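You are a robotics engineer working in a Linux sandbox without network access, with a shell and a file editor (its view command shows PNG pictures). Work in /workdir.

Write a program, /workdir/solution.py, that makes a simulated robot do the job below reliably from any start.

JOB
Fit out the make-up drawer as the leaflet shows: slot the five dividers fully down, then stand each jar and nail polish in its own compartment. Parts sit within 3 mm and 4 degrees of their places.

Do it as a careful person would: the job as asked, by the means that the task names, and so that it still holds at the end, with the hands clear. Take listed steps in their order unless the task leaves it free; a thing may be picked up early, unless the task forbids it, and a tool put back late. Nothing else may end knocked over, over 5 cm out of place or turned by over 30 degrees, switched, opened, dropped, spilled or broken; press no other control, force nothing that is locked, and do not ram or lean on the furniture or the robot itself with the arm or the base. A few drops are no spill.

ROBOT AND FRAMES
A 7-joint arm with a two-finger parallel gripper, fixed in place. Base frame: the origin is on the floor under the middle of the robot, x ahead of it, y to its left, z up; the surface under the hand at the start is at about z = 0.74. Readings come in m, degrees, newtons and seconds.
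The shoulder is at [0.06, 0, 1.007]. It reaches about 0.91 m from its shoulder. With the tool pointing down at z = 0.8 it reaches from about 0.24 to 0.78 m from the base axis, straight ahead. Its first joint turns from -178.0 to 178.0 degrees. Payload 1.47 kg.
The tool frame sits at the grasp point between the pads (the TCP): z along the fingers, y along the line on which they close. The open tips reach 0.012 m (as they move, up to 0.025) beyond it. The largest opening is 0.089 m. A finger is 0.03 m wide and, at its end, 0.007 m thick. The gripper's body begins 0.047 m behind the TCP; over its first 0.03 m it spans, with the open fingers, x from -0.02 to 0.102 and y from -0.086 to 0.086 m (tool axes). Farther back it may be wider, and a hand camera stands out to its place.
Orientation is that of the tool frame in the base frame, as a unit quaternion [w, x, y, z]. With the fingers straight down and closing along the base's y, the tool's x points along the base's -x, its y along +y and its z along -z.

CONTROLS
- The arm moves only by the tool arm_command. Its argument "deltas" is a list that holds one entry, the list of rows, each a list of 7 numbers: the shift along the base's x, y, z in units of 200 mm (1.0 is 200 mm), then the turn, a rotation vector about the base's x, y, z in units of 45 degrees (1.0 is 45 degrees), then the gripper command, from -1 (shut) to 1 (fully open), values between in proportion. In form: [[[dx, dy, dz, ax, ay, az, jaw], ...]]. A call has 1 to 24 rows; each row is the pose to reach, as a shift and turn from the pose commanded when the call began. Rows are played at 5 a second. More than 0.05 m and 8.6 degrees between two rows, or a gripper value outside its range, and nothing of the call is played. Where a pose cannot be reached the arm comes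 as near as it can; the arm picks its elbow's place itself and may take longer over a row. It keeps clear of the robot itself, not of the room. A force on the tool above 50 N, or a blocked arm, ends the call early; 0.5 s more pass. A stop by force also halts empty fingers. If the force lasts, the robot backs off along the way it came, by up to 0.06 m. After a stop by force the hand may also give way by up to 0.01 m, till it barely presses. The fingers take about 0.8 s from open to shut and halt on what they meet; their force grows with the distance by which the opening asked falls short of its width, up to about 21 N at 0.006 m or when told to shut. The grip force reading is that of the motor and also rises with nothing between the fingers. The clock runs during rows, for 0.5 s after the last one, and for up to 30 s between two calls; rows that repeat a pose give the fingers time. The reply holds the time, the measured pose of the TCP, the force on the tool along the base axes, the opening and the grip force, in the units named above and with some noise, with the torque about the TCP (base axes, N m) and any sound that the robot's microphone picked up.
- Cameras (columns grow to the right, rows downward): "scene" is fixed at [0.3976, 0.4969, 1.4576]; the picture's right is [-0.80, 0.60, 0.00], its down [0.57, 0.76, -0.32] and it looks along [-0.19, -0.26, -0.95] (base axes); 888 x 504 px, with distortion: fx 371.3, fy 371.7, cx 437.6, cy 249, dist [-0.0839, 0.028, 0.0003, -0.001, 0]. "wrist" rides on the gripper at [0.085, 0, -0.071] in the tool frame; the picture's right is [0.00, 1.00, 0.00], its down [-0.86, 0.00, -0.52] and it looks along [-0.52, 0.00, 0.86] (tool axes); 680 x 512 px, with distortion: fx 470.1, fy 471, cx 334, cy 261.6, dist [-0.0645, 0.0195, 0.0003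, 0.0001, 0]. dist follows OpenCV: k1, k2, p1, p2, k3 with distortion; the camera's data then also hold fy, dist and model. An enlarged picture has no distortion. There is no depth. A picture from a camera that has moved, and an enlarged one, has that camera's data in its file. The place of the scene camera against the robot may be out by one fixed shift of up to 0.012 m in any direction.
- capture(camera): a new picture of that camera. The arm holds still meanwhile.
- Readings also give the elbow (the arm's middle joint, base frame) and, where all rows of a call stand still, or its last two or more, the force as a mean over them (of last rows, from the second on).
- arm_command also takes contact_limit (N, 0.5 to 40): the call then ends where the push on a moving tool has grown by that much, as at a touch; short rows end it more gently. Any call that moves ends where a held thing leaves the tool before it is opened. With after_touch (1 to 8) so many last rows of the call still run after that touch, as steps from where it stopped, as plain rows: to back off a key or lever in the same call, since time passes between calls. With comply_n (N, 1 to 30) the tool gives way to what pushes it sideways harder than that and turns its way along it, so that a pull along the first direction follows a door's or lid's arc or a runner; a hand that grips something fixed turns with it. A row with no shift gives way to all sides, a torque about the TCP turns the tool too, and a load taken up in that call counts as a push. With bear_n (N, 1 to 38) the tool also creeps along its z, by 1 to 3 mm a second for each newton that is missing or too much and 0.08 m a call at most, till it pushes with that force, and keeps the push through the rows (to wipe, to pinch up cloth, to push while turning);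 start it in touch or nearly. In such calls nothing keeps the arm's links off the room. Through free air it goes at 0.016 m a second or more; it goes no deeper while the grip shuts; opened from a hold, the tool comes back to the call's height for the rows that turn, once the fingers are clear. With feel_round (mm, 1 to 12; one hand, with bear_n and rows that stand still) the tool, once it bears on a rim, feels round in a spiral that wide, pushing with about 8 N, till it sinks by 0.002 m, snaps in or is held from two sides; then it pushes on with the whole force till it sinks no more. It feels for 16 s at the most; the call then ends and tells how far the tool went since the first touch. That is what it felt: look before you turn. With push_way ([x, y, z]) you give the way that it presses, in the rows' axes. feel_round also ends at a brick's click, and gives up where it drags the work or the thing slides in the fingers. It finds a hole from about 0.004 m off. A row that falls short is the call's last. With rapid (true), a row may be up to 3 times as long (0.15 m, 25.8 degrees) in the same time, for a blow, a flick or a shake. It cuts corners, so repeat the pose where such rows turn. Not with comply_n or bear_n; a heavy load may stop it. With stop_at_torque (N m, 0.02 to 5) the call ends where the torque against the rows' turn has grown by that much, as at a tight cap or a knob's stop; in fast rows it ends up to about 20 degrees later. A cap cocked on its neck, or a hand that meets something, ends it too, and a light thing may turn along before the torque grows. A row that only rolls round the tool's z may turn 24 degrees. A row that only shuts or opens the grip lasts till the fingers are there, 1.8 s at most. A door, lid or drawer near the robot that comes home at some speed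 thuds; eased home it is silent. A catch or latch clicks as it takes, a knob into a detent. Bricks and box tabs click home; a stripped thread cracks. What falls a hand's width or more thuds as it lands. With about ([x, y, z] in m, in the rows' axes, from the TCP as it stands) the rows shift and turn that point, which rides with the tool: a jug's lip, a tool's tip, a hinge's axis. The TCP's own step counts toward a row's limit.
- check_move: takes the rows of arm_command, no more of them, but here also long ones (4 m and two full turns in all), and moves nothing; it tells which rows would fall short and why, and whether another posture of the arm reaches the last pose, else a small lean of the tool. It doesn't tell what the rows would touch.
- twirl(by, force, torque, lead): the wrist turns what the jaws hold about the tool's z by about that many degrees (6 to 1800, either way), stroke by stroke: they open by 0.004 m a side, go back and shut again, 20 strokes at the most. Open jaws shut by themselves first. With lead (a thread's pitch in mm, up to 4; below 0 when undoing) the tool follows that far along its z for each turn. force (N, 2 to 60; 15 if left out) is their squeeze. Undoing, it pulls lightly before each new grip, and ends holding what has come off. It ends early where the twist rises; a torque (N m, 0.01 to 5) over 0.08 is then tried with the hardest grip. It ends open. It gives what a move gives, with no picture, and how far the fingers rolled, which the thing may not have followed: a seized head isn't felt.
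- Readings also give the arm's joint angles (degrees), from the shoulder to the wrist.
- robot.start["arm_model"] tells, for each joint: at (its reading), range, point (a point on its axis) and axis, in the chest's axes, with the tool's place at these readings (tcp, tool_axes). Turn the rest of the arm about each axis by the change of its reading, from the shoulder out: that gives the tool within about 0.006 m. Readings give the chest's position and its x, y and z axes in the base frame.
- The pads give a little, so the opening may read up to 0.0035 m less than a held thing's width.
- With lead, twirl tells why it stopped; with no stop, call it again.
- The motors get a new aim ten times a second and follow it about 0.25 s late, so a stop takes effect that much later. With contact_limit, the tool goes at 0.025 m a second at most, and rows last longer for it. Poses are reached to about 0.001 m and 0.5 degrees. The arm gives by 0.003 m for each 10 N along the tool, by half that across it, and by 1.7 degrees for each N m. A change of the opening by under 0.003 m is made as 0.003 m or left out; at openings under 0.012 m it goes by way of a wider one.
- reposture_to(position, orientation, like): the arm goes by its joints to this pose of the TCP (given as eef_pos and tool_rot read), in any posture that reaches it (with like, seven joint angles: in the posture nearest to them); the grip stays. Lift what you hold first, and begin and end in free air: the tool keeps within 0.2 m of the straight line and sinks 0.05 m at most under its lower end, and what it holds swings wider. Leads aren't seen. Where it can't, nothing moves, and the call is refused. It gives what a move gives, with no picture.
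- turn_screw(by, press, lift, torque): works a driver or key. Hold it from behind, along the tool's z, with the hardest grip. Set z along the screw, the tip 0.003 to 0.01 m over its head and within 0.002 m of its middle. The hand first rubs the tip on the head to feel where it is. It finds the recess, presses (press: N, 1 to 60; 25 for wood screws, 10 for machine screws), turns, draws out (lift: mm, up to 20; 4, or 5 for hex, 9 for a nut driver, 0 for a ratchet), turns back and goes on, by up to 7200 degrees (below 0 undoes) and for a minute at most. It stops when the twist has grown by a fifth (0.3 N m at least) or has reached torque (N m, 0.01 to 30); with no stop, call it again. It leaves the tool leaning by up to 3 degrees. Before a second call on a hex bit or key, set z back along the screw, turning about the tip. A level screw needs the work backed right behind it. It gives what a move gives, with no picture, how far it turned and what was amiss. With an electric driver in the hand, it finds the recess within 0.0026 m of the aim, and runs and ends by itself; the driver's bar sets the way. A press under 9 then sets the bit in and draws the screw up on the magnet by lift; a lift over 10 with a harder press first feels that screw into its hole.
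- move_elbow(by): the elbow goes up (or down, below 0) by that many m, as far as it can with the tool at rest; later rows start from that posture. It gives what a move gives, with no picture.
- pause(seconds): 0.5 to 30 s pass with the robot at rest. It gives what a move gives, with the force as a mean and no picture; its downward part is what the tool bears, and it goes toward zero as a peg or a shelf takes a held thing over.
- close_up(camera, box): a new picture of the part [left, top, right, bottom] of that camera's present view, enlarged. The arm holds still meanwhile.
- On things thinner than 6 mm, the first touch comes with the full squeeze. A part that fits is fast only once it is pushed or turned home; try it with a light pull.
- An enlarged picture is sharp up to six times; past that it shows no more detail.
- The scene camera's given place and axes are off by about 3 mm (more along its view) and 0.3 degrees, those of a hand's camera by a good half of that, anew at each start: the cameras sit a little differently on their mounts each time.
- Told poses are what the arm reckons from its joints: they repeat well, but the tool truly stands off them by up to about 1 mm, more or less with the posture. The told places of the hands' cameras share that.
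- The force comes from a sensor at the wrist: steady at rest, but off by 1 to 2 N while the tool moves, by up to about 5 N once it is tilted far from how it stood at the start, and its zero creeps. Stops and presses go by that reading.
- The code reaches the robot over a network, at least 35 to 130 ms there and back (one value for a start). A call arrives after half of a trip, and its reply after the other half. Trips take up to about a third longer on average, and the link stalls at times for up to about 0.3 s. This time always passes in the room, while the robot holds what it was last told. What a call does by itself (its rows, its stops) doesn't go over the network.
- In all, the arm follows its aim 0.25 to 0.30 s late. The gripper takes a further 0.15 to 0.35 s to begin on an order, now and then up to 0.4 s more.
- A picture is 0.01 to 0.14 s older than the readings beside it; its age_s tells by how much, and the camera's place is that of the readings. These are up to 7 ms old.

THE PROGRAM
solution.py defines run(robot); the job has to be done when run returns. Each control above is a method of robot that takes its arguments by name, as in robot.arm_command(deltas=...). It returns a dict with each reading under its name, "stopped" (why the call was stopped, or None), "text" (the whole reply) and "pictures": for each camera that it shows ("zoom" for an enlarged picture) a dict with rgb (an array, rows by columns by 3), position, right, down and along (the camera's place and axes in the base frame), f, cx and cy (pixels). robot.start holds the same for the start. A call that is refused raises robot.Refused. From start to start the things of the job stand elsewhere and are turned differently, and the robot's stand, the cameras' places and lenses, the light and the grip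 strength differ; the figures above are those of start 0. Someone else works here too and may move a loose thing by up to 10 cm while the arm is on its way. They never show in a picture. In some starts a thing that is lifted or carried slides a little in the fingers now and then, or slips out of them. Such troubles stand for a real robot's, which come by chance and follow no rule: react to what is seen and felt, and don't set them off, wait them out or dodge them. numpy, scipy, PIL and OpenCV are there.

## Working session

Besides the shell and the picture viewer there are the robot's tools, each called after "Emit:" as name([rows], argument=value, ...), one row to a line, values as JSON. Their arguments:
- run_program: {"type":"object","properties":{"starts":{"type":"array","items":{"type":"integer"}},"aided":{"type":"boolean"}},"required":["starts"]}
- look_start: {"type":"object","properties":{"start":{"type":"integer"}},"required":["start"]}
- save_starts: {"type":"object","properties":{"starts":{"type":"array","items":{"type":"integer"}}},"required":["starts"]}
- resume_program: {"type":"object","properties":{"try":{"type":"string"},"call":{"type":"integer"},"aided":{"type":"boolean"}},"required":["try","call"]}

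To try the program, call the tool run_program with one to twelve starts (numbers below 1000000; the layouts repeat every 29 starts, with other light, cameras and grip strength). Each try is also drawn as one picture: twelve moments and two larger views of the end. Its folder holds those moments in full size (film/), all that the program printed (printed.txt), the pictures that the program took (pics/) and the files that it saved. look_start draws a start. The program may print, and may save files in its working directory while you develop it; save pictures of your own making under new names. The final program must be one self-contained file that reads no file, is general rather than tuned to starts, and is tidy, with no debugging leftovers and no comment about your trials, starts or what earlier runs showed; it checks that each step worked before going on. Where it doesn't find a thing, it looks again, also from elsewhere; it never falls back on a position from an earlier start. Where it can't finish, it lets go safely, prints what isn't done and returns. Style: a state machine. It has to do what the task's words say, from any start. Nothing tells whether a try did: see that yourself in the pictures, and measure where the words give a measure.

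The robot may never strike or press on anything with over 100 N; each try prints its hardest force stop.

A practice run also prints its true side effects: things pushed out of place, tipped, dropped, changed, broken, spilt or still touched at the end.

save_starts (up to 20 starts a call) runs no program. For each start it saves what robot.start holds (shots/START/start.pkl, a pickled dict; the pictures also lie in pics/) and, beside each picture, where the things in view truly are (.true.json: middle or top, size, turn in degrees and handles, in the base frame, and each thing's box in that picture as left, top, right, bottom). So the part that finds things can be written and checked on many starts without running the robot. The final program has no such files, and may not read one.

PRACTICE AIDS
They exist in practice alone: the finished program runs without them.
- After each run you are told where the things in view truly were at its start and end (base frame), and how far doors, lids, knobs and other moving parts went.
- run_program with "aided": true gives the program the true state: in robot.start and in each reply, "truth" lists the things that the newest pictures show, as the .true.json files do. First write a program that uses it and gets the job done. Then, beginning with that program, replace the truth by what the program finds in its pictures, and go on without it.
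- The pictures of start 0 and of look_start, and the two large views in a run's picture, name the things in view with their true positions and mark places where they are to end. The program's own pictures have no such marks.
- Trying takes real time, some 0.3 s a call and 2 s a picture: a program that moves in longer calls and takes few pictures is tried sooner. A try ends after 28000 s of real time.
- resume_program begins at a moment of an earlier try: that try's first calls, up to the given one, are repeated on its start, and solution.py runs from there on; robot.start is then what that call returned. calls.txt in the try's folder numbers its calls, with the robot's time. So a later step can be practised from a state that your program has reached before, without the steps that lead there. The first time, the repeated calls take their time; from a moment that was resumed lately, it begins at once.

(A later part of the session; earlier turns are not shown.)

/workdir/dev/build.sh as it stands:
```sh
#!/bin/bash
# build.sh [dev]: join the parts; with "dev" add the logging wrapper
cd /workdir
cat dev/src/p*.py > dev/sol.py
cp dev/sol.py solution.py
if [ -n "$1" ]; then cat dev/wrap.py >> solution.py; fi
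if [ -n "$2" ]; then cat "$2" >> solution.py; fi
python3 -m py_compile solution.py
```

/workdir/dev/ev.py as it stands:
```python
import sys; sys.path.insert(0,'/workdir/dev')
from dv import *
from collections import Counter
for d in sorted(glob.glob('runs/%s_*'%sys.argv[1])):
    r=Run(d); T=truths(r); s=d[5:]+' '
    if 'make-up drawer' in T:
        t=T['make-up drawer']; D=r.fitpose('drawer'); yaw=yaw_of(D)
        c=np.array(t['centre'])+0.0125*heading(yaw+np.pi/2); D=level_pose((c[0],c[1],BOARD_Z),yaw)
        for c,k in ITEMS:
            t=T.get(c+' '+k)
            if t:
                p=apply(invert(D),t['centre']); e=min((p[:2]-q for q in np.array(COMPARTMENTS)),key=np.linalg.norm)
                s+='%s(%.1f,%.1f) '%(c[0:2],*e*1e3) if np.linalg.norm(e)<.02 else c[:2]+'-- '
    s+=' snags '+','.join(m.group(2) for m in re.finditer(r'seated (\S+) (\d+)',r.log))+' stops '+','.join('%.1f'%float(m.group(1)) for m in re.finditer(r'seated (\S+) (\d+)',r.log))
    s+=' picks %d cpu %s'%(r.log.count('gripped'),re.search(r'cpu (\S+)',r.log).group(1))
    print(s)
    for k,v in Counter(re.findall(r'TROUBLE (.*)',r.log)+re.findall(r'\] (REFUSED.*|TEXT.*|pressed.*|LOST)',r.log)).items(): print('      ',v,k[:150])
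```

Emit:
run_program(starts=[358,359,360,361,362,363,364,365,366,367,368,369], aided=true)

```text
start 358: the program ran to its end; ended at 821 s after 543 calls; force stops 0; side effects: none; picture: runs/030_start358/film.png
truly, at the start (base frame, m): make-up drawer middle [0.234, 0.488, 0.788], turned -42.0 degrees; long divider middle [-0.014, 0.697, 0.769], turned 48.0 degrees; long divider middle [0.011, 0.675, 0.769], turned 48.0 degrees; short divider middle [0.036, 0.652, 0.769], turned 48.0 degrees; short divider middle [0.062, 0.629, 0.769], turned 48.0 degrees; short divider middle [0.087, 0.606, 0.769], turned 48.0 degrees; pink jar middle [0.481, 0.351, 0.777], turned -6.0 degrees; blue jar middle [0.361, 0.192, 0.777], turned 163.0 degrees; yellow jar middle [0.421, 0.241, 0.777], turned -21.0 degrees; red nail polish middle [0.419, 0.405, 0.779], turned 155.0 degrees; purple nail polish middle [0.403, 0.547, 0.779], turned 157.0 degrees; teal nail polish middle [0.365, 0.307, 0.779], turned -103.0 degrees; folded teal t-shirt middle [0.596, 0.125, 0.771], turned -44.0 degrees; folded teal t-shirt middle [0.599, 0.134, 0.75], turned -46.0 degrees
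truly, at the end (base frame, m): make-up drawer middle [0.234, 0.488, 0.788], turned -42.0 degrees; long divider middle [0.221, 0.473, 0.775], turned 138.0 degrees; long divider middle [0.265, 0.52, 0.775], turned 138.0 degrees; short divider middle [0.195, 0.54, 0.775], turned 48.0 degrees; short divider middle [0.243, 0.496, 0.775], turned 48.0 degrees; short divider middle [0.292, 0.453, 0.775], turned 48.0 degrees; pink jar middle [0.213, 0.609, 0.783], turned 118.0 degrees; blue jar middle [0.262, 0.565, 0.783], turned -150.0 degrees; yellow jar middle [0.358, 0.479, 0.783], turned -49.0 degrees; red nail polish middle [0.13, 0.515, 0.785], turned 157.0 degrees; purple nail polish middle [0.268, 0.475, 0.785], turned 145.0 degrees; teal nail polish middle [0.274, 0.384, 0.785], turned -100.0 degrees; green work board middle [0.228, 0.48, 0.751], turned -42.0 degrees; drawer leaflet middle [0.383, 0.793, 0.873], turned -40.0 degrees
The drawer is fitted out.

start 359: the program ran to its end; ended at 945 s after 632 calls; force stops 0; side effects: none; picture: runs/030_start359/film.png
truly, at the start (base frame, m): make-up drawer middle [0.234, 0.551, 0.788], turned -44.0 degrees; long divider middle [-0.006, 0.771, 0.769], turned 46.0 degrees; long divider middle [0.019, 0.747, 0.769], turned 46.0 degrees; short divider middle [0.043, 0.723, 0.769], turned 46.0 degrees; short divider middle [0.067, 0.7, 0.769], turned 46.0 degrees; short divider middle [0.092, 0.676, 0.769], turned 46.0 degrees; pink jar middle [0.277, 0.299, 0.777], turned 133.0 degrees; blue jar middle [0.389, 0.217, 0.777], turned -130.0 degrees; yellow jar middle [0.156, 0.385, 0.777], turned 12.0 degrees; red nail polish middle [0.401, 0.363, 0.779], turned 134.0 degrees;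 purple nail polish middle [0.483, 0.495, 0.779], turned -79.0 degrees; teal nail polish middle [0.437, 0.443, 0.779], turned -51.0 degrees; folded teal t-shirt middle [0.631, 0.16, 0.771], turned -44.0 degrees; folded teal t-shirt middle [0.634, 0.17, 0.75], turned -46.0 degrees
truly, at the end (base frame, m): make-up drawer middle [0.234, 0.551, 0.788], turned -44.0 degrees; long divider middle [0.22, 0.537, 0.775], turned 136.0 degrees; long divider middle [0.265, 0.583, 0.775], turned 136.0 degrees; short divider middle [0.196, 0.605, 0.775], turned 46.0 degrees; short divider middle [0.243, 0.56, 0.775], turned 46.0 degrees; short divider middle [0.289, 0.515, 0.775], turned 46.0 degrees; pink jar middle [0.217, 0.675, 0.783], turned 168.0 degrees; blue jar middle [0.263, 0.629, 0.783], turned -84.0 degrees; yellow jar middle [0.356, 0.539, 0.783], turned -59.0 degrees; red nail polish middle [0.129, 0.583, 0.785], turned 133.0 degrees; purple nail polish middle [0.266, 0.538, 0.785], turned -78.0 degrees; teal nail polish middle [0.268, 0.448, 0.785], turned -51.0 degrees; green work board middle [0.227, 0.544, 0.751], turned -44.0 degrees
The drawer is fitted out.

start 360: the program ran to its end; ended at 1039 s after 682 calls; force stops 0; side effects: none; picture: runs/030_start360/film.png
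truly, at the start (base frame, m): make-up drawer middle [0.354, 0.377, 0.788], turned -46.0 degrees; long divider middle [0.12, 0.603, 0.769], turned 44.0 degrees; long divider middle [0.144, 0.579, 0.769], turned 44.0 degrees; short divider middle [0.168, 0.554, 0.769], turned 44.0 degrees; short divider middle [0.191, 0.53, 0.769], turned 44.0 degrees; short divider middle [0.215, 0.506, 0.769], turned 44.0 degrees; pink jar middle [0.408, 0.026, 0.773], turned -152.0 degrees; blue jar middle [0.657, 0.112, 0.764], turned 40.0 degrees; yellow jar middle [0.722, 0.176, 0.764], turned 48.0 degrees; red nail polish middle [0.634, 0.317, 0.779], turned 4.0 degrees; purple nail polish middle [0.467, 0.173, 0.779], turned -162.0 degrees; teal nail polish middle [0.529, 0.211, 0.779], turned 54.0 degrees; green work board middle [0.347, 0.37, 0.751], turned -46.0 degrees; purple t-shirt middle [0.015, 0.733, 0.773], its own corners (two of the hem, then the upper outer ends) [[0.071, 0.708, 0.741], [0.002, 0.71, 0.741], [-0.052, 0.815, 0.744], [0.021, 0.778, 0.741]], the middle of its top edge [0.028, 0.763, 0.802], 18% lying open
truly, at the end (base frame, m): make-up drawer middle [0.354, 0.377, 0.788], turned -46.0 degrees; long divider middle [0.34, 0.364, 0.775], turned 134.0 degrees; long divider middle [0.385, 0.408, 0.775], turned 134.0 degrees; short divider middle [0.318, 0.433, 0.775], turned 44.0 degrees; short divider middle [0.363, 0.386, 0.775], turned 44.0 degrees; short divider middle [0.407, 0.339, 0.775], turned 44.0 degrees; pink jar middle [0.34, 0.501, 0.783], turned -106.0 degrees; blue jar middle [0.385, 0.455, 0.783], turned -139.0 degrees; yellow jar middle [0.476, 0.361, 0.783], turned 4.0 degrees; red nail polish middle [0.249, 0.412, 0.785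], turned 18.0 degrees; purple nail polish middle [0.386, 0.363, 0.785], turned -147.0 degrees; teal nail polish middle [0.385, 0.272, 0.785], turned 68.0 degrees; green work board middle [0.347, 0.37, 0.751], turned -46.0 degrees; drawer leaflet middle [0.556, 0.635, 0.873], turned -38.0 degrees
The drawer is fitted out.

start 361: the program ran to its end; ended at 808 s after 562 calls; force stops 0; side effects: none; picture: runs/030_start361/film.png
truly, at the start (base frame, m): make-up drawer middle [0.271, 0.46, 0.788], turned -47.0 degrees; long divider middle [0.041, 0.691, 0.769], turned 43.0 degrees; long divider middle [0.065, 0.666, 0.769], turned 43.0 degrees; short divider middle [0.088, 0.641, 0.769], turned 43.0 degrees; short divider middle [0.111, 0.616, 0.769], turned 43.0 degrees; short divider middle [0.134, 0.591, 0.769], turned 43.0 degrees; pink jar middle [0.565, 0.31, 0.777], turned 32.0 degrees; blue jar middle [0.381, 0.103, 0.777], turned 132.0 degrees; yellow jar middle [0.476, 0.192, 0.777], turned -62.0 degrees; red nail polish middle [0.449, 0.329, 0.779], turned 113.0 degrees; purple nail polish middle [0.528, 0.405, 0.779], turned 15.0 degrees; teal nail polish middle [0.4, 0.276, 0.779], turned -35.0 degrees; green work board middle [0.263, 0.453, 0.751], turned -47.0 degrees; folded teal t-shirt middle [0.631, 0.09, 0.771], turned -44.0 degrees
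truly, at the end (base frame, m): make-up drawer middle [0.271, 0.46, 0.788], turned -47.0 degrees; long divider middle [0.256, 0.446, 0.775], turned 133.0 degrees; long divider middle [0.303, 0.49, 0.775], turned 133.0 degrees; short divider middle [0.235, 0.516, 0.775], turned 43.0 degrees; short divider middle [0.28, 0.468, 0.775], turned 43.0 degrees; short divider middle [0.324, 0.421, 0.775], turned 43.0 degrees; pink jar middle [0.258, 0.582, 0.783], turned 90.0 degrees; blue jar middle [0.305, 0.535, 0.783], turned -170.0 degrees; yellow jar middle [0.393, 0.441, 0.783], turned -94.0 degrees; red nail polish middle [0.166, 0.497, 0.785], turned 111.0 degrees; purple nail polish middle [0.302, 0.444, 0.785], turned 13.0 degrees; teal nail polish middle [0.299, 0.354, 0.785], turned -37.0 degrees; green work board middle [0.263, 0.453, 0.751], turned -47.0 degrees; drawer leaflet middle [0.45, 0.735, 0.873], turned -38.0 degrees
The drawer is fitted out.

start 362: the program ran to its end; ended at 876 s after 586 calls; force stops 0; side effects: none; picture: runs/030_start362/film.png
truly, at the start (base frame, m): make-up drawer middle [0.263, 0.523, 0.788], turned -45.0 degrees; long divider middle [0.028, 0.748, 0.769], turned 45.0 degrees; long divider middle [0.051, 0.723, 0.769], turned 45.0 degrees; short divider middle [0.075, 0.699, 0.769], turned 45.0 degrees; short divider middle [0.099, 0.675, 0.769], turned 45.0 degrees; short divider middle [0.123, 0.651, 0.769], turned 45.0 degrees; pink jar middle [0.518, 0.405, 0.777], turned -98.0 degrees; blue jar middle [0.419, 0.267, 0.777], turned -73.0 degrees; yellow jar middle [0.304, 0.242, 0.777], turned 135.0 degrees; red nail polish middle [0.429, 0.42, 0.779], turned -128.0 degrees; purple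 nail polish middle [0.46, 0.564, 0.779], turned 150.0 degrees; teal nail polish middle [0.364, 0.341, 0.779], turned -50.0 degrees; green work board middle [0.255, 0.516, 0.751], turned -45.0 degrees; folded teal t-shirt middle [0.631, 0.16, 0.771], turned -44.0 degrees; folded teal t-shirt middle [0.634, 0.17, 0.75], turned -46.0 degrees
truly, at the end (base frame, m): make-up drawer middle [0.263, 0.523, 0.788], turned -45.0 degrees; long divider middle [0.249, 0.509, 0.775], turned 135.0 degrees; long divider middle [0.295, 0.554, 0.775], turned 135.0 degrees; short divider middle [0.226, 0.578, 0.775], turned 44.0 degrees; short divider middle [0.272, 0.532, 0.775], turned 45.0 degrees; short divider middle [0.317, 0.486, 0.775], turned 44.0 degrees; pink jar middle [0.248, 0.647, 0.783], turned -42.0 degrees; blue jar middle [0.294, 0.599, 0.783], turned -28.0 degrees; yellow jar middle [0.386, 0.507, 0.783], turned 90.0 degrees; red nail polish middle [0.157, 0.555, 0.785], turned -128.0 degrees; purple nail polish middle [0.296, 0.509, 0.785], turned 122.0 degrees; teal nail polish middle [0.294, 0.417, 0.785], turned -51.0 degrees; green work board middle [0.256, 0.516, 0.751], turned -45.0 degrees
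The drawer is fitted out.

start 363: the program ran to its end; ended at 939 s after 630 calls; force stops 0; side effects: none; picture: runs/030_start363/film.png
truly, at the start (base frame, m): make-up drawer middle [0.207, 0.511, 0.788], turned -43.0 degrees; long divider middle [-0.036, 0.727, 0.769], turned 47.0 degrees; long divider middle [-0.011, 0.703, 0.769], turned 47.0 degrees; short divider middle [0.013, 0.68, 0.769], turned 47.0 degrees; short divider middle [0.038, 0.657, 0.769], turned 47.0 degrees; short divider middle [0.063, 0.633, 0.769], turned 47.0 degrees; pink jar middle [0.448, 0.343, 0.777], turned 15.0 degrees; blue jar middle [0.343, 0.124, 0.774], turned -170.0 degrees; yellow jar middle [0.549, 0.379, 0.777], turned -33.0 degrees; red nail polish middle [0.468, 0.458, 0.779], turned 84.0 degrees; purple nail polish middle [0.351, 0.384, 0.779], turned -138.0 degrees; teal nail polish middle [0.348, 0.315, 0.779], turned -43.0 degrees; green work board middle [0.2, 0.504, 0.751], turned -43.0 degrees; folded teal t-shirt middle [0.596, 0.125, 0.771], turned -44.0 degrees; folded teal t-shirt middle [0.599, 0.134, 0.75], turned -46.0 degrees
truly, at the end (base frame, m): make-up drawer middle [0.207, 0.511, 0.788], turned -43.0 degrees; long divider middle [0.194, 0.497, 0.775], turned 137.0 degrees; long divider middle [0.237, 0.544, 0.775], turned 137.0 degrees; short divider middle [0.168, 0.565, 0.775], turned 47.0 degrees; short divider middle [0.215, 0.52, 0.775], turned 47.0 degrees; short divider middle [0.262, 0.476, 0.775], turned 47.0 degrees; pink jar middle [0.187, 0.634, 0.783], turned 61.0 degrees; blue jar middle [0.234, 0.589, 0.783], turned -121.0 degrees; yellow jar middle [0.329, 0.499, 0.783], turned -77.0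 degrees; red nail polish middle [0.101, 0.539, 0.785], turned 85.0 degrees; purple nail polish middle [0.24, 0.497, 0.785], turned -151.0 degrees; teal nail polish middle [0.243, 0.408, 0.785], turned -41.0 degrees; green work board middle [0.2, 0.504, 0.751], turned -43.0 degrees; drawer leaflet middle [0.396, 0.784, 0.873], turned -52.0 degrees
The drawer is fitted out.

start 364: the program ran to its end; ended at 789 s after 540 calls; force stops 0; side effects: none; picture: runs/030_start364/film.png
truly, at the start (base frame, m): make-up drawer middle [0.352, 0.37, 0.788], turned -46.0 degrees; long divider middle [0.12, 0.598, 0.769], turned 44.0 degrees; long divider middle [0.144, 0.573, 0.769], turned 44.0 degrees; short divider middle [0.167, 0.549, 0.769], turned 44.0 degrees; short divider middle [0.191, 0.524, 0.769], turned 44.0 degrees; short divider middle [0.214, 0.5, 0.769], turned 44.0 degrees; pink jar middle [0.468, 0.043, 0.777], turned 167.0 degrees; blue jar middle [0.353, 0.119, 0.777], turned 158.0 degrees; yellow jar middle [0.279, 0.207, 0.777], turned -117.0 degrees; red nail polish middle [0.642, 0.289, 0.779], turned -70.0 degrees; purple nail polish middle [0.417, 0.173, 0.779], turned 136.0 degrees; teal nail polish middle [0.51, 0.192, 0.779], turned -51.0 degrees; green work board middle [0.345, 0.363, 0.751], turned -46.0 degrees
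truly, at the end (base frame, m): make-up drawer middle [0.353, 0.37, 0.788], turned -46.0 degrees; long divider middle [0.338, 0.357, 0.775], turned 134.0 degrees; long divider middle [0.384, 0.401, 0.775], turned 134.0 degrees; short divider middle [0.316, 0.426, 0.775], turned 44.0 degrees; short divider middle [0.361, 0.379, 0.775], turned 44.0 degrees; short divider middle [0.407, 0.332, 0.775], turned 44.0 degrees; pink jar middle [0.339, 0.493, 0.783], turned -104.0 degrees; blue jar middle [0.384, 0.447, 0.783], turned -144.0 degrees; yellow jar middle [0.476, 0.353, 0.783], turned -163.0 degrees; red nail polish middle [0.248, 0.406, 0.785], turned -56.0 degrees; purple nail polish middle [0.384, 0.357, 0.785], turned -150.0 degrees; teal nail polish middle [0.384, 0.265, 0.785], turned -36.0 degrees; green work board middle [0.345, 0.364, 0.751], turned -46.0 degrees; drawer leaflet middle [0.562, 0.588, 0.873], turned -44.0 degrees
The drawer is fitted out.

start 365: the program ran to its end; ended at 987 s after 645 calls; force stops 0; side effects: none; picture: runs/030_start365/film.png
truly, at the start (base frame, m): make-up drawer middle [0.311, 0.486, 0.788], turned -47.0 degrees; long divider middle [0.081, 0.716, 0.769], turned 43.0 degrees; long divider middle [0.104, 0.691, 0.769], turned 43.0 degrees; short divider middle [0.128, 0.666, 0.769], turned 43.0 degrees; short divider middle [0.151, 0.642, 0.769], turned 43.0 degrees; short divider middle [0.174, 0.617, 0.769], turned 43.0 degrees; pink jar middle [0.623, 0.275, 0.773], turned 49.0 degrees; blue jar middle [0.441, 0.16, 0.777], turned 39.0 degrees; yellow jar middle [0.538, 0.252, 0.777], turned -129.0 degrees; red nail polish middle [0.462, 0.554, 0.779], turned 140.0 degrees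; purple nail polish middle [0.549, 0.431, 0.779], turned 81.0 degrees; teal nail polish middle [0.378, 0.251, 0.779], turned -70.0 degrees; green work board middle [0.304, 0.479, 0.751], turned -47.0 degrees
truly, at the end (base frame, m): make-up drawer middle [0.311, 0.486, 0.788], turned -47.0 degrees; long divider middle [0.297, 0.473, 0.775], turned 133.0 degrees; long divider middle [0.343, 0.517, 0.775], turned 133.0 degrees; short divider middle [0.276, 0.542, 0.775], turned 43.0 degrees; short divider middle [0.32, 0.495, 0.775], turned 43.0 degrees; short divider middle [0.365, 0.448, 0.775], turned 43.0 degrees; pink jar middle [0.299, 0.61, 0.783], turned 169.0 degrees; blue jar middle [0.344, 0.562, 0.783], turned 85.0 degrees; yellow jar middle [0.434, 0.468, 0.783], turned -161.0 degrees; red nail polish middle [0.207, 0.522, 0.785], turned 123.0 degrees; purple nail polish middle [0.342, 0.471, 0.785], turned 79.0 degrees; teal nail polish middle [0.341, 0.381, 0.785], turned -71.0 degrees; green work board middle [0.304, 0.479, 0.751], turned -47.0 degrees; drawer leaflet middle [0.52, 0.735, 0.873], turned -40.0 degrees
The drawer is fitted out.

start 366: the program ran to its end; ended at 960 s after 623 calls; force stops 0; side effects: none; picture: runs/030_start366/film.png
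truly, at the start (base frame, m): make-up drawer middle [0.331, 0.457, 0.788], turned -45.0 degrees; long divider middle [0.093, 0.678, 0.769], turned 45.0 degrees; long divider middle [0.117, 0.654, 0.769], turned 45.0 degrees; short divider middle [0.141, 0.631, 0.769], turned 45.0 degrees; short divider middle [0.165, 0.607, 0.769], turned 45.0 degrees; short divider middle [0.19, 0.583, 0.769], turned 45.0 degrees; pink jar middle [0.63, 0.28, 0.777], turned -161.0 degrees; blue jar middle [0.5, 0.142, 0.777], turned 29.0 degrees; yellow jar middle [0.506, 0.256, 0.777], turned -127.0 degrees; red nail polish middle [0.545, 0.349, 0.779], turned 175.0 degrees; purple nail polish middle [0.629, 0.462, 0.757], turned 128.0 degrees; teal nail polish middle [0.389, 0.231, 0.779], turned 93.0 degrees; green work board middle [0.324, 0.45, 0.751], turned -45.0 degrees; folded teal t-shirt middle [0.702, 0.09, 0.771], turned -44.0 degrees; folded teal t-shirt middle [0.705, 0.099, 0.75], turned -46.0 degrees
truly, at the end (base frame, m): make-up drawer middle [0.331, 0.457, 0.788], turned -45.0 degrees; long divider middle [0.317, 0.444, 0.775], turned 135.0 degrees; long divider middle [0.362, 0.489, 0.775], turned 135.0 degrees; short divider middle [0.293, 0.512, 0.775], turned 45.0 degrees; short divider middle [0.339, 0.466, 0.775], turned 45.0 degrees; short divider middle [0.386, 0.42, 0.775], turned 45.0 degrees; pink jar middle [0.314, 0.58, 0.783], turned -100.0 degrees; blue jar middle [0.361, 0.535, 0.783], turned 88.0 degrees; yellow jar middle [0.454, 0.443, 0.783], turned -151.0 degrees; red nail polish middle [0.225, 0.489, 0.785], turned -169.0 degrees; purple nail polish middle [0.362, 0.442, 0.785], turned 134.0 degrees; teal nail polish middle [0.365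, 0.354, 0.785], turned 107.0 degrees; green work board middle [0.324, 0.45, 0.751], turned -45.0 degrees
The drawer is fitted out.

start 367: the program ran to its end; ended at 813 s after 571 calls; force stops 0; side effects: none; picture: runs/030_start367/film.png
truly, at the start (base frame, m): make-up drawer middle [0.232, 0.504, 0.788], turned -45.0 degrees; long divider middle [-0.005, 0.727, 0.769], turned 45.0 degrees; long divider middle [0.019, 0.703, 0.769], turned 45.0 degrees; short divider middle [0.043, 0.679, 0.769], turned 45.0 degrees; short divider middle [0.068, 0.655, 0.769], turned 45.0 degrees; short divider middle [0.092, 0.631, 0.769], turned 45.0 degrees; pink jar middle [0.574, 0.362, 0.777], turned -138.0 degrees; blue jar middle [0.174, 0.327, 0.777], turned 156.0 degrees; yellow jar middle [0.316, 0.166, 0.777], turned -166.0 degrees; red nail polish middle [0.401, 0.369, 0.779], turned -49.0 degrees; purple nail polish middle [0.478, 0.461, 0.779], turned 35.0 degrees; teal nail polish middle [0.342, 0.305, 0.779], turned 172.0 degrees; folded teal t-shirt middle [0.596, 0.125, 0.771], turned -44.0 degrees; folded teal t-shirt middle [0.599, 0.134, 0.75], turned -46.0 degrees
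truly, at the end (base frame, m): make-up drawer middle [0.233, 0.504, 0.788], turned -45.0 degrees; long divider middle [0.219, 0.49, 0.775], turned 135.0 degrees; long divider middle [0.264, 0.536, 0.775], turned 135.0 degrees; short divider middle [0.195, 0.558, 0.775], turned 45.0 degrees; short divider middle [0.242, 0.513, 0.775], turned 45.0 degrees; short divider middle [0.287, 0.467, 0.775], turned 45.0 degrees; pink jar middle [0.218, 0.627, 0.783], turned -78.0 degrees; blue jar middle [0.265, 0.581, 0.783], turned 157.0 degrees; yellow jar middle [0.356, 0.49, 0.783], turned 165.0 degrees; red nail polish middle [0.127, 0.536, 0.785], turned -48.0 degrees; purple nail polish middle [0.265, 0.489, 0.785], turned 35.0 degrees; teal nail polish middle [0.266, 0.4, 0.785], turned 172.0 degrees; green work board middle [0.225, 0.497, 0.751], turned -45.0 degrees; drawer leaflet middle [0.452, 0.74, 0.873], turned -53.0 degrees
The drawer is fitted out.

start 368: the program ran to its end; ended at 1123 s after 732 calls; force stops 0; side effects: none; picture: runs/030_start368/film.png
truly, at the start (base frame, m): make-up drawer middle [0.283, 0.429, 0.788], turned -46.0 degrees; long divider middle [0.05, 0.656, 0.769], turned 44.0 degrees; long divider middle [0.073, 0.631, 0.769], turned 44.0 degrees; short divider middle [0.097, 0.607, 0.769], turned 44.0 degrees; short divider middle [0.121, 0.583, 0.769], turned 44.0 degrees; short divider middle [0.144, 0.558, 0.769], turned 44.0 degrees; pink jar middle [0.624, 0.34, 0.774], turned 2.0 degrees; blue jar middle [0.4, 0.108, 0.777], turned -149.0 degrees; yellow jar middle [0.491, 0.124, 0.774], turned 104.0 degrees; red nail polish middle [0.466, 0.275, 0.779], turned 60.0 degrees; purple nail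 polish middle [0.38, 0.231, 0.779], turned 97.0 degrees; teal nail polish middle [0.501, 0.51, 0.757], turned -44.0 degrees; folded teal t-shirt middle [0.666, 0.054, 0.771], turned -44.0 degrees; folded teal t-shirt middle [0.669, 0.064, 0.75], turned -46.0 degrees
truly, at the end (base frame, m): make-up drawer middle [0.283, 0.429, 0.788], turned -46.0 degrees; long divider middle [0.269, 0.416, 0.775], turned 134.0 degrees; long divider middle [0.315, 0.46, 0.775], turned 134.0 degrees; short divider middle [0.246, 0.484, 0.775], turned 44.0 degrees; short divider middle [0.292, 0.437, 0.775], turned 44.0 degrees; short divider middle [0.336, 0.391, 0.775], turned 44.0 degrees; pink jar middle [0.269, 0.551, 0.783], turned 49.0 degrees; blue jar middle [0.316, 0.505, 0.783], turned -91.0 degrees; yellow jar middle [0.404, 0.413, 0.783], turned 133.0 degrees; red nail polish middle [0.179, 0.465, 0.785], turned 77.0 degrees; purple nail polish middle [0.315, 0.414, 0.785], turned 110.0 degrees; teal nail polish middle [0.313, 0.323, 0.785], turned -77.0 degrees; green work board middle [0.276, 0.422, 0.751], turned -46.0 degrees
The drawer is fitted out.

start 369: the program ran to its end; ended at 1007 s after 671 calls; force stops 0; side effects: none; picture: runs/030_start369/film.png
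truly, at the start (base frame, m): make-up drawer middle [0.197, 0.534, 0.788], turned -44.0 degrees; long divider middle [-0.043, 0.754, 0.769], turned 46.0 degrees; long divider middle [-0.019, 0.73, 0.769], turned 46.0 degrees; short divider middle [0.006, 0.707, 0.769], turned 46.0 degrees; short divider middle [0.03, 0.683, 0.769], turned 46.0 degrees; short divider middle [0.054, 0.659, 0.769], turned 46.0 degrees; pink jar middle [0.535, 0.44, 0.777], turned -60.0 degrees; blue jar middle [0.377, 0.198, 0.774], turned -65.0 degrees; yellow jar middle [0.503, 0.325, 0.774], turned 57.0 degrees; red nail polish middle [0.447, 0.494, 0.779], turned -69.0 degrees; purple nail polish middle [0.404, 0.555, 0.779], turned 55.0 degrees; teal nail polish middle [0.29, 0.27, 0.779], turned -165.0 degrees; green work board middle [0.19, 0.527, 0.751], turned -44.0 degrees
truly, at the end (base frame, m): make-up drawer middle [0.196, 0.535, 0.788], turned -44.0 degrees; long divider middle [0.183, 0.521, 0.775], turned 136.0 degrees; long divider middle [0.227, 0.567, 0.775], turned 136.0 degrees; short divider middle [0.158, 0.589, 0.775], turned 46.0 degrees; short divider middle [0.205, 0.543, 0.775], turned 46.0 degrees; short divider middle [0.252, 0.499, 0.775], turned 46.0 degrees; pink jar middle [0.179, 0.658, 0.783], turned -12.0 degrees; blue jar middle [0.225, 0.612, 0.783], turned 41.0 degrees; yellow jar middle [0.319, 0.522, 0.783], turned 87.0 degrees; red nail polish middle [0.091, 0.565, 0.785], turned -68.0 degrees; purple nail polish middle [0.228, 0.521, 0.785], turned 39.0 degrees; teal nail polish middle [0.23, 0.431, 0.785], turned -165.0 degrees; green work board middle [0.189, 0.527, 0.751], turned -44.0 degrees; purple t-shirt middle [-0.126, 0.874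, 0.773], its own corners (two of the hem, then the upper outer ends) [[-0.07, 0.85, 0.741], [-0.139, 0.852, 0.741], [-0.193, 0.956, 0.744], [-0.12, 0.92, 0.741]], the middle of its top edge [-0.114, 0.904, 0.802], 18% lying open
The drawer is fitted out.
```

```bash
cd /workdir; python3 dev/ev.py 030
```

```text
030_start358 pi(1.1,0.1) ye(0.8,0.1) bl(1.9,0.0) te(1.7,0.3) pu(1.5,0.5) re(2.0,1.7)  snags 1,0,0,0,0 stops 0.4,0.0,0.3,0.2,-0.2 picks 11 cpu 32
       1 pick_item the pink jar has moved
       1 find_item the pink jar has moved
030_start359 pi(-0.8,1.5) ye(-1.3,-0.0) bl(-0.7,0.3) te(-1.6,0.4) pu(-0.4,0.3) re(-0.3,1.2)  snags 0,1,2,3,0 stops -0.3,3.3,-0.1,0.1,0.3 picks 14 cpu 32.24
       1 pick_item stopped in row 4: the held thing left the tool; the commanded pose is now the measured one
       1 pressed [-0.0833 -0.2833 -0.4833]
030_start360 pi(-1.1,0.5) ye(-0.9,0.2) bl(-1.7,0.6) te(-0.7,-0.1) pu(-0.1,0.6) re(-0.9,0.2)  snags 2,2,1,3,2 stops -0.4,0.4,-0.6,-0.7,0.0 picks 15 cpu 34.52
030_start361 pi(-0.3,-1.9) ye(-0.1,-0.1) bl(1.1,0.1) te(-1.1,-1.2) pu(0.4,-0.9) re(-1.4,-0.2)  snags 2,1,2,0,0 stops -0.6,-0.8,0.5,-0.8,0.0 picks 12 cpu 23.97
030_start362 pi(-1.2,0.6) ye(0.4,0.2) bl(0.3,-0.5) te(-0.4,-1.5) pu(0.7,1.1) re(0.2,-1.8)  snags 2,0,1,0,0 stops 5.9,0.1,-0.7,-0.3,0.2 picks 12 cpu 34.18
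       1 carry_item stopped in row 5: the held thing left the tool; the commanded pose is now the measured one
       1 pick_item the purple nail polish has moved
       1 pressed [-0.9833 -0.6833 -0.6833]
030_start363 pi(-1.4,-0.2) ye(-0.5,-1.1) bl(-1.3,-0.7) te(-0.7,0.7) pu(1.1,-0.1) re(1.1,-1.3)  snags 3,0,1,2,0 stops 0.1,0.2,-0.4,-0.3,0.2 picks 13 cpu 32.89
       1 pick_item the blue jar has moved
030_start364 pi(-0.8,-0.7) ye(0.1,0.8) bl(-1.4,-0.2) te(-0.4,0.5) pu(-1.6,0.8) re(-1.3,0.4)  snags 1,0,0,0,0 stops -0.3,-0.2,-0.3,0.2,2.2 picks 11 cpu 24.89
       1 pressed [ 0.0167 -0.0833 -0.0833]
030_start365 pi(-0.9,0.5) ye(0.1,1.0) bl(-0.1,0.2) te(-0.6,0.7) pu(-0.3,-0.3) re(-0.1,0.2)  snags 1,2,1,0,0 stops -0.3,-0.8,16.2,5.6,-0.2 picks 15 cpu 30.05
       1 pressed [ 0.0167 -0.2833 -0.0833]
       1 pressed [-0.1833 -0.1833 -0.1833]
030_start366 pi(-1.2,-0.6) ye(-0.3,0.7) bl(-1.1,0.5) te(-0.8,1.8) pu(0.1,-1.3) re(-0.3,-0.9)  snags 0,2,1,1,1 stops -0.1,-0.1,-0.1,0.0,-0.5 picks 13 cpu 34.37
       1 pick_item the purple nail polish has moved
       1 find_item the purple nail polish has moved
030_start367 pi(0.4,1.0) ye(-0.1,0.4) bl(1.2,1.3) te(-1.0,0.1) pu(0.8,-0.7) re(-0.4,-0.7)  snags 0,0,1,1,1 stops 0.7,0.8,0.0,-0.2,-0.4 picks 11 cpu 29.36
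       1 pick_item the blue jar has moved
       1 find_item the blue jar has moved
030_start368 pi(0.4,-0.9) ye(-1.6,-0.5) bl(1.1,0.7) te(-0.7,-1.5) pu(0.6,-0.1) re(-0.9,1.7)  snags 4,1,3,1,0 stops 4.9,5.1,-0.5,-0.3,0.0 picks 17 cpu 45.69
       1 pressed [0.6167 0.3167 0.5167]
       1 pressed [0.7167 0.5167 0.7167]
       1 REFUSED reposture_to it found no way there; nothing moved
030_start369 pi(-0.4,0.4) ye(-0.2,0.4) bl(-0.3,-0.6) te(-0.7,0.1) pu(0.2,-0.3) re(1.3,-0.6)  snags 4,1,0,6,0 stops 12.4,6.8,0.5,-0.6,4.8 picks 14 cpu 32.82
       1 pressed [0.3167 0.0167 0.1167]
       1 pressed [-0.0833  0.1167  0.2167]
       1 pressed [0.3167 0.5167 0.2167]
```

View /workdir/runs/030_start368/film.png

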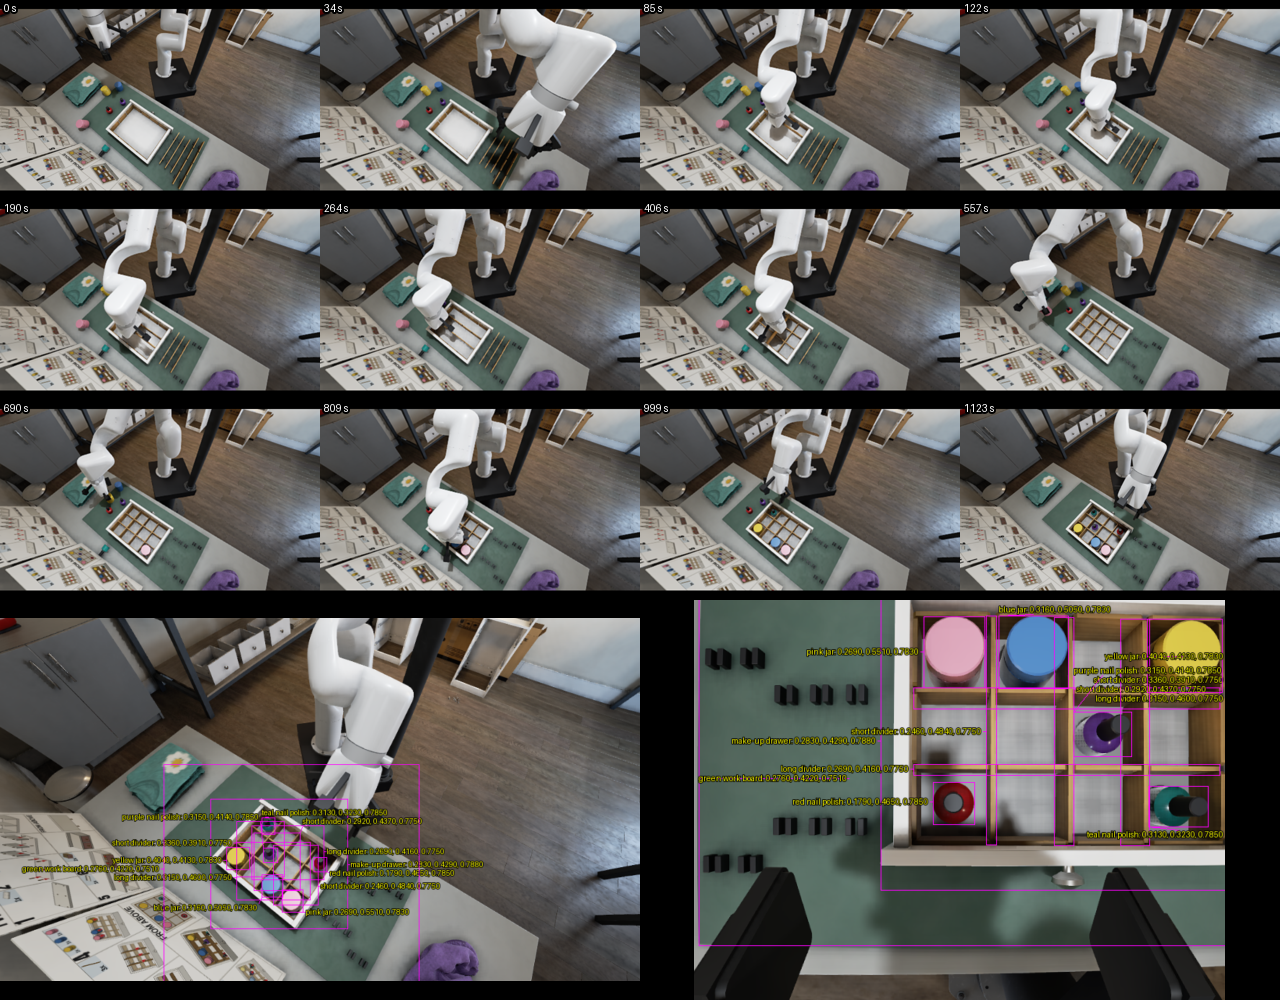

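```bash
cd /workdir; ls runs/030_start368/pics | head -20; ls runs/030_start368/pics | grep zoom; dev/build.sh dev dev/xitem.py
```

```text
000_scene.json
000_scene.png
000_wrist.json
000_wrist.png
001_scene.json
001_scene.png
005_wrist.json
005_wrist.png
007_wrist.json
007_wrist.png
010_wrist.json
010_wrist.png
012_wrist.json
012_wrist.png
015_wrist.json
015_wrist.png
017_wrist.json
017_wrist.png
018_zoom.json
018_zoom.png
018_zoom.json
018_zoom.png
```

Emit:
run_program(starts=[1,7,11,14], aided=true)

```text
start 1: the program ran to its end; ended at 1276 s after 795 calls; force stops 0; side effects: none; picture: runs/031_start1/film.png
truly, at the start (base frame, m): make-up drawer middle [0.286, 0.518, 0.788], turned -46.0 degrees; long divider middle [0.053, 0.744, 0.769], turned 44.0 degrees; long divider middle [0.077, 0.72, 0.769], turned 44.0 degrees; short divider middle [0.1, 0.696, 0.769], turned 44.0 degrees; short divider middle [0.124, 0.671, 0.769], turned 44.0 degrees; short divider middle [0.148, 0.647, 0.769], turned 44.0 degrees; pink jar middle [0.602, 0.424, 0.777], turned 3.0 degrees; blue jar middle [0.395, 0.139, 0.777], turned -164.0 degrees; yellow jar middle [0.277, 0.279, 0.777], turned -171.0 degrees; red nail polish middle [0.546, 0.473, 0.779], turned 121.0 degrees; purple nail polish middle [0.448, 0.379, 0.779], turned 117.0 degrees; teal nail polish middle [0.368, 0.248, 0.779], turned -113.0 degrees; green work board middle [0.279, 0.511, 0.751], turned -46.0 degrees
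truly, at the end (base frame, m): make-up drawer middle [0.286, 0.518, 0.788], turned -46.0 degrees; long divider middle [0.272, 0.504, 0.775], turned 134.0 degrees; long divider middle [0.318, 0.548, 0.775], turned 134.0 degrees; short divider middle [0.25, 0.573, 0.775], turned 44.0 degrees; short divider middle [0.295, 0.526, 0.775], turned 44.0 degrees; short divider middle [0.34, 0.479, 0.775], turned 44.0 degrees; pink jar middle [0.273, 0.641, 0.783], turned -180.0 degrees; blue jar middle [0.319, 0.593, 0.783], turned -43.0 degrees; yellow jar middle [0.409, 0.499, 0.783], turned -115.0 degrees; red nail polish middle [0.182, 0.553, 0.785], turned -88.0 degrees; purple nail polish middle [0.317, 0.503, 0.785], turned 124.0 degrees; green work board middle [0.279, 0.511, 0.751], turned -46.0 degrees
The drawer is fitted out.

start 7: the program ran to its end; ended at 1378 s after 886 calls; force stops 0; side effects: none; picture: runs/031_start7/film.png
truly, at the start (base frame, m): make-up drawer middle [0.498, 0.262, 0.788], turned -89.0 degrees; long divider middle [0.485, 0.587, 0.769], turned 1.0 degrees; long divider middle [0.486, 0.553, 0.769], turned 1.0 degrees; short divider middle [0.486, 0.519, 0.769], turned 1.0 degrees; short divider middle [0.486, 0.485, 0.769], turned 1.0 degrees; short divider middle [0.487, 0.451, 0.769], turned 1.0 degrees; pink jar middle [0.622, -0.03, 0.777], turned 158.0 degrees; blue jar middle [0.55, -0.036, 0.777], turned 84.0 degrees; yellow jar middle [0.397, -0.033, 0.777], turned 165.0 degrees; red nail polish middle [0.512, 0.03, 0.779], turned 125.0 degrees; purple nail polish middle [0.603, 0.065, 0.779], turned 136.0 degrees; teal nail polish middle [0.442, 0.068, 0.779], turned -8.0 degrees
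truly, at the end (base frame, m): make-up drawer middle [0.498, 0.262, 0.788], turned -89.0 degrees; long divider middle [0.479, 0.261, 0.775], turned 91.0 degrees; long divider middle [0.543, 0.262, 0.775], turned 91.0 degrees; short divider middle [0.51, 0.326, 0.775], turned 1.0 degrees; short divider middle [0.511, 0.262, 0.775], turned 1.0 degrees; short divider middle [0.512, 0.197, 0.775], turned 1.0 degrees; pink jar middle [0.573, 0.36, 0.783], turned -141.0 degrees; blue jar middle [0.573, 0.295, 0.783], turned -151.0 degrees; yellow jar middle [0.576, 0.165, 0.783], turned 35.0 degrees; red nail polish middle [0.446, 0.359, 0.785], turned 58.0 degrees; purple nail polish middle [0.511, 0.23, 0.785], turned 141.0 degrees; teal nail polish middle [0.448, 0.163, 0.785], turned 35.0 degrees; green work board middle [0.488, 0.262, 0.751], turned -89.0 degrees; drawer leaflet middle [0.819, 0.313, 0.873], turned -92.0 degrees
The drawer is fitted out.

start 11: the program ran to its end; ended at 1333 s after 827 calls; force stops 0; side effects: none; picture: runs/031_start11/film.png
truly, at the start (base frame, m): make-up drawer middle [0.234, 0.551, 0.788], turned -44.0 degrees; long divider middle [-0.006, 0.771, 0.769], turned 46.0 degrees; long divider middle [0.019, 0.747, 0.769], turned 46.0 degrees; short divider middle [0.043, 0.723, 0.769], turned 46.0 degrees; short divider middle [0.067, 0.7, 0.769], turned 46.0 degrees; short divider middle [0.092, 0.676, 0.769], turned 46.0 degrees; pink jar middle [0.277, 0.299, 0.777], turned 133.0 degrees; blue jar middle [0.389, 0.217, 0.777], turned -130.0 degrees; yellow jar middle [0.156, 0.385, 0.777], turned 12.0 degrees; red nail polish middle [0.401, 0.363, 0.779], turned 134.0 degrees; purple nail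 polish middle [0.483, 0.495, 0.779], turned -79.0 degrees; teal nail polish middle [0.437, 0.443, 0.779], turned -51.0 degrees; folded teal t-shirt middle [0.631, 0.16, 0.771], turned -44.0 degrees
truly, at the end (base frame, m): make-up drawer middle [0.234, 0.551, 0.788], turned -44.0 degrees; long divider middle [0.22, 0.538, 0.775], turned 136.0 degrees; long divider middle [0.265, 0.584, 0.775], turned 136.0 degrees; short divider middle [0.196, 0.606, 0.775], turned 46.0 degrees; short divider middle [0.243, 0.56, 0.775], turned 46.0 degrees; short divider middle [0.289, 0.515, 0.775], turned 46.0 degrees; pink jar middle [0.217, 0.674, 0.783], turned -78.0 degrees; blue jar middle [0.263, 0.629, 0.783], turned -21.0 degrees; yellow jar middle [0.357, 0.539, 0.783], turned -100.0 degrees; red nail polish middle [0.127, 0.584, 0.785], turned 109.0 degrees; purple nail polish middle [0.267, 0.538, 0.785], turned 27.0 degrees; teal nail polish middle [0.269, 0.447, 0.785], turned -44.0 degrees; green work board middle [0.227, 0.544, 0.751], turned -44.0 degrees
The drawer is fitted out.

start 14: the program ran to its end; ended at 1196 s after 786 calls; force stops 0; side effects: none; picture: runs/031_start14/film.png
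truly, at the start (base frame, m): make-up drawer middle [0.263, 0.523, 0.788], turned -45.0 degrees; long divider middle [0.028, 0.748, 0.769], turned 45.0 degrees; long divider middle [0.051, 0.723, 0.769], turned 45.0 degrees; short divider middle [0.075, 0.699, 0.769], turned 45.0 degrees; short divider middle [0.099, 0.675, 0.769], turned 45.0 degrees; short divider middle [0.123, 0.651, 0.769], turned 45.0 degrees; pink jar middle [0.518, 0.405, 0.777], turned -98.0 degrees; blue jar middle [0.419, 0.267, 0.777], turned -73.0 degrees; yellow jar middle [0.304, 0.242, 0.777], turned 135.0 degrees; red nail polish middle [0.429, 0.42, 0.779], turned -128.0 degrees; purple nail polish middle [0.46, 0.563, 0.779], turned 150.0 degrees; teal nail polish middle [0.364, 0.341, 0.779], turned -50.0 degrees; folded teal t-shirt middle [0.631, 0.16, 0.771], turned -44.0 degrees
truly, at the end (base frame, m): make-up drawer middle [0.263, 0.523, 0.788], turned -45.0 degrees; long divider middle [0.249, 0.509, 0.775], turned 135.0 degrees; long divider middle [0.294, 0.554, 0.775], turned 135.0 degrees; short divider middle [0.226, 0.578, 0.775], turned 45.0 degrees; short divider middle [0.271, 0.531, 0.775], turned 45.0 degrees; short divider middle [0.317, 0.485, 0.775], turned 45.0 degrees; pink jar middle [0.247, 0.645, 0.783], turned -166.0 degrees; blue jar middle [0.294, 0.599, 0.783], turned 78.0 degrees; yellow jar middle [0.385, 0.506, 0.783], turned 79.0 degrees; red nail polish middle [0.159, 0.556, 0.785], turned -35.0 degrees; purple nail polish middle [0.294, 0.508, 0.785], turned 103.0 degrees; teal nail polish middle [0.294, 0.417, 0.785], turned 18.0 degrees; green work board middle [0.255, 0.516, 0.751], turned -45.0 degrees
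The drawer is fitted out.
```

```bash
cd /workdir; python3 dev/li.py 031; python3 dev/ev.py 031
```

```text
== runs/031_start1
   334 pink jar [-29.  58.  54.] tilt 42 mv m F
   410 yellow jar [102.   3.  34.] tilt 0 mv F
   463 blue jar [28. 62. 56.] tilt 53 nw m F
   553 teal nail polish [143. -67.  98.] tilt 0 mv F
   615 purple nail polish [102.  11.  36.] tilt 0 nw F F
   705 red nail polish [-37.  -9.  37.] tilt 55 m F
== runs/031_start11
   349 pink jar [93.  3. 52.] tilt 46 mv m F
   429 yellow jar [ 78. -46.  74.] tilt 0 mv F
   482 blue jar [48. 38. 74.] tilt 0 mv m F
   568 teal nail polish [88. 14. 38.] tilt 50 mv m F
   665 purple nail polish [234.  60.  18.] tilt 90 mv m F
   756 red nail polish [102.   0.  36.] tilt 0 mv F
== runs/031_start14
   334 pink jar [174. 100.  28.] tilt 0 mv F
   385 yellow jar [186. -10.  25.] tilt 90 mv m m F
   488 blue jar [40. 69. 34.] tilt 0 mv F
   544 teal nail polish [235. -61.  18.] tilt 90 mv m F
   657 purple nail polish [ 98. 106.  98.] tilt 0 mv F
   719 red nail polish [65. 24. 76.] tilt 0 mv F
== runs/031_start7
   391 pink jar [31. 63. 34.] tilt 0 mv F
   451 yellow jar [184.  15.  28.] tilt 0 mv F
   501 blue jar [184.  49.  28.] tilt 0 mv F
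   556 teal nail polish [234. -65.  18.] tilt 90 mv m F F
   674 purple nail polish [214.  78.  30.] tilt 0 mv F
   761 red nail polish [-98. -49.  58.] tilt 99 mv m m F
031_start1 pi(-0.0,0.1) ye(1.6,-0.7) bl(1.5,-0.2) te(-0.4,0.4) pu(-0.2,-0.6) re(0.1,0.5)  snags 0,0,0,0,0 stops -0.7,0.4,-0.4,-0.1,-0.2 picks 21 cpu 84.56
       6 carry_item let go: the held thing left the tool
       1 find_item the pink jar has moved
       1 find_item the yellow jar has moved
       1 find_item the blue jar is not where it was
       1 find_item the teal nail polish has moved
       1 find_item the purple nail polish is not where it was
       1 TEXT heard: thud
031_start11 pi(-0.4,0.4) ye(-0.9,1.1) bl(-1.0,0.2) te(0.1,0.8) pu(0.2,1.2) re(-2.3,0.1)  snags 0,0,1,1,0 stops -0.3,-0.0,-0.2,-0.2,0.2 picks 21 cpu 77.3
       6 carry_item let go: the held thing left the tool
       1 find_item the pink jar has moved
       1 find_item the yellow jar has moved
       1 find_item the blue jar has moved
       1 find_item the teal nail polish has moved
       1 find_item the purple nail polish has moved
       1 find_item the red nail polish has moved
       1 TEXT heard: thud
031_start14 pi(-0.4,-1.4) ye(0.5,-1.4) bl(0.4,-0.5) te(-0.4,-1.7) pu(-0.0,-1.1) re(0.8,0.4)  snags 1,0,0,1,0 stops 0.9,0.4,-0.1,0.1,0.0 picks 20 cpu 73.02
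       6 carry_item let go: the held thing left the tool
       1 find_item the pink jar has moved
       1 find_item the yellow jar has moved
       1 find_item the blue jar has moved
       1 find_item the teal nail polish has moved
       1 pick_item the purple nail polish has moved
       1 find_item the purple nail polish has moved
       1 find_item the red nail polish has moved
       1 REFUSED reposture_to it found no way there; nothing moved
       1 TEXT heard: thud
031_start7 pi(0.5,0.2) ye(0.5,0.8) bl(0.5,-0.6) te(0.9,-0.3) pu(-0.3,0.1) re(-0.2,0.2)  snags 3,0,0,2,0 stops 6.8,3.7,0.6,0.2,5.0 picks 22 cpu 61.92
       6 carry_item let go: the held thing left the tool
       1 find_item the pink jar has moved
       1 find_item the yellow jar has moved
       1 find_item the blue jar has moved
       1 find_item the teal nail polish has moved
       2 find_item the purple nail polish has moved
       1 find_item the red nail polish has moved
       1 pressed [0.1167 0.1167 0.2167]
       1 pressed [0.2167 0.4167 0.0167]
       1 pressed [0.1167 0.2167 0.2167]
       1 TEXT heard: thud
```

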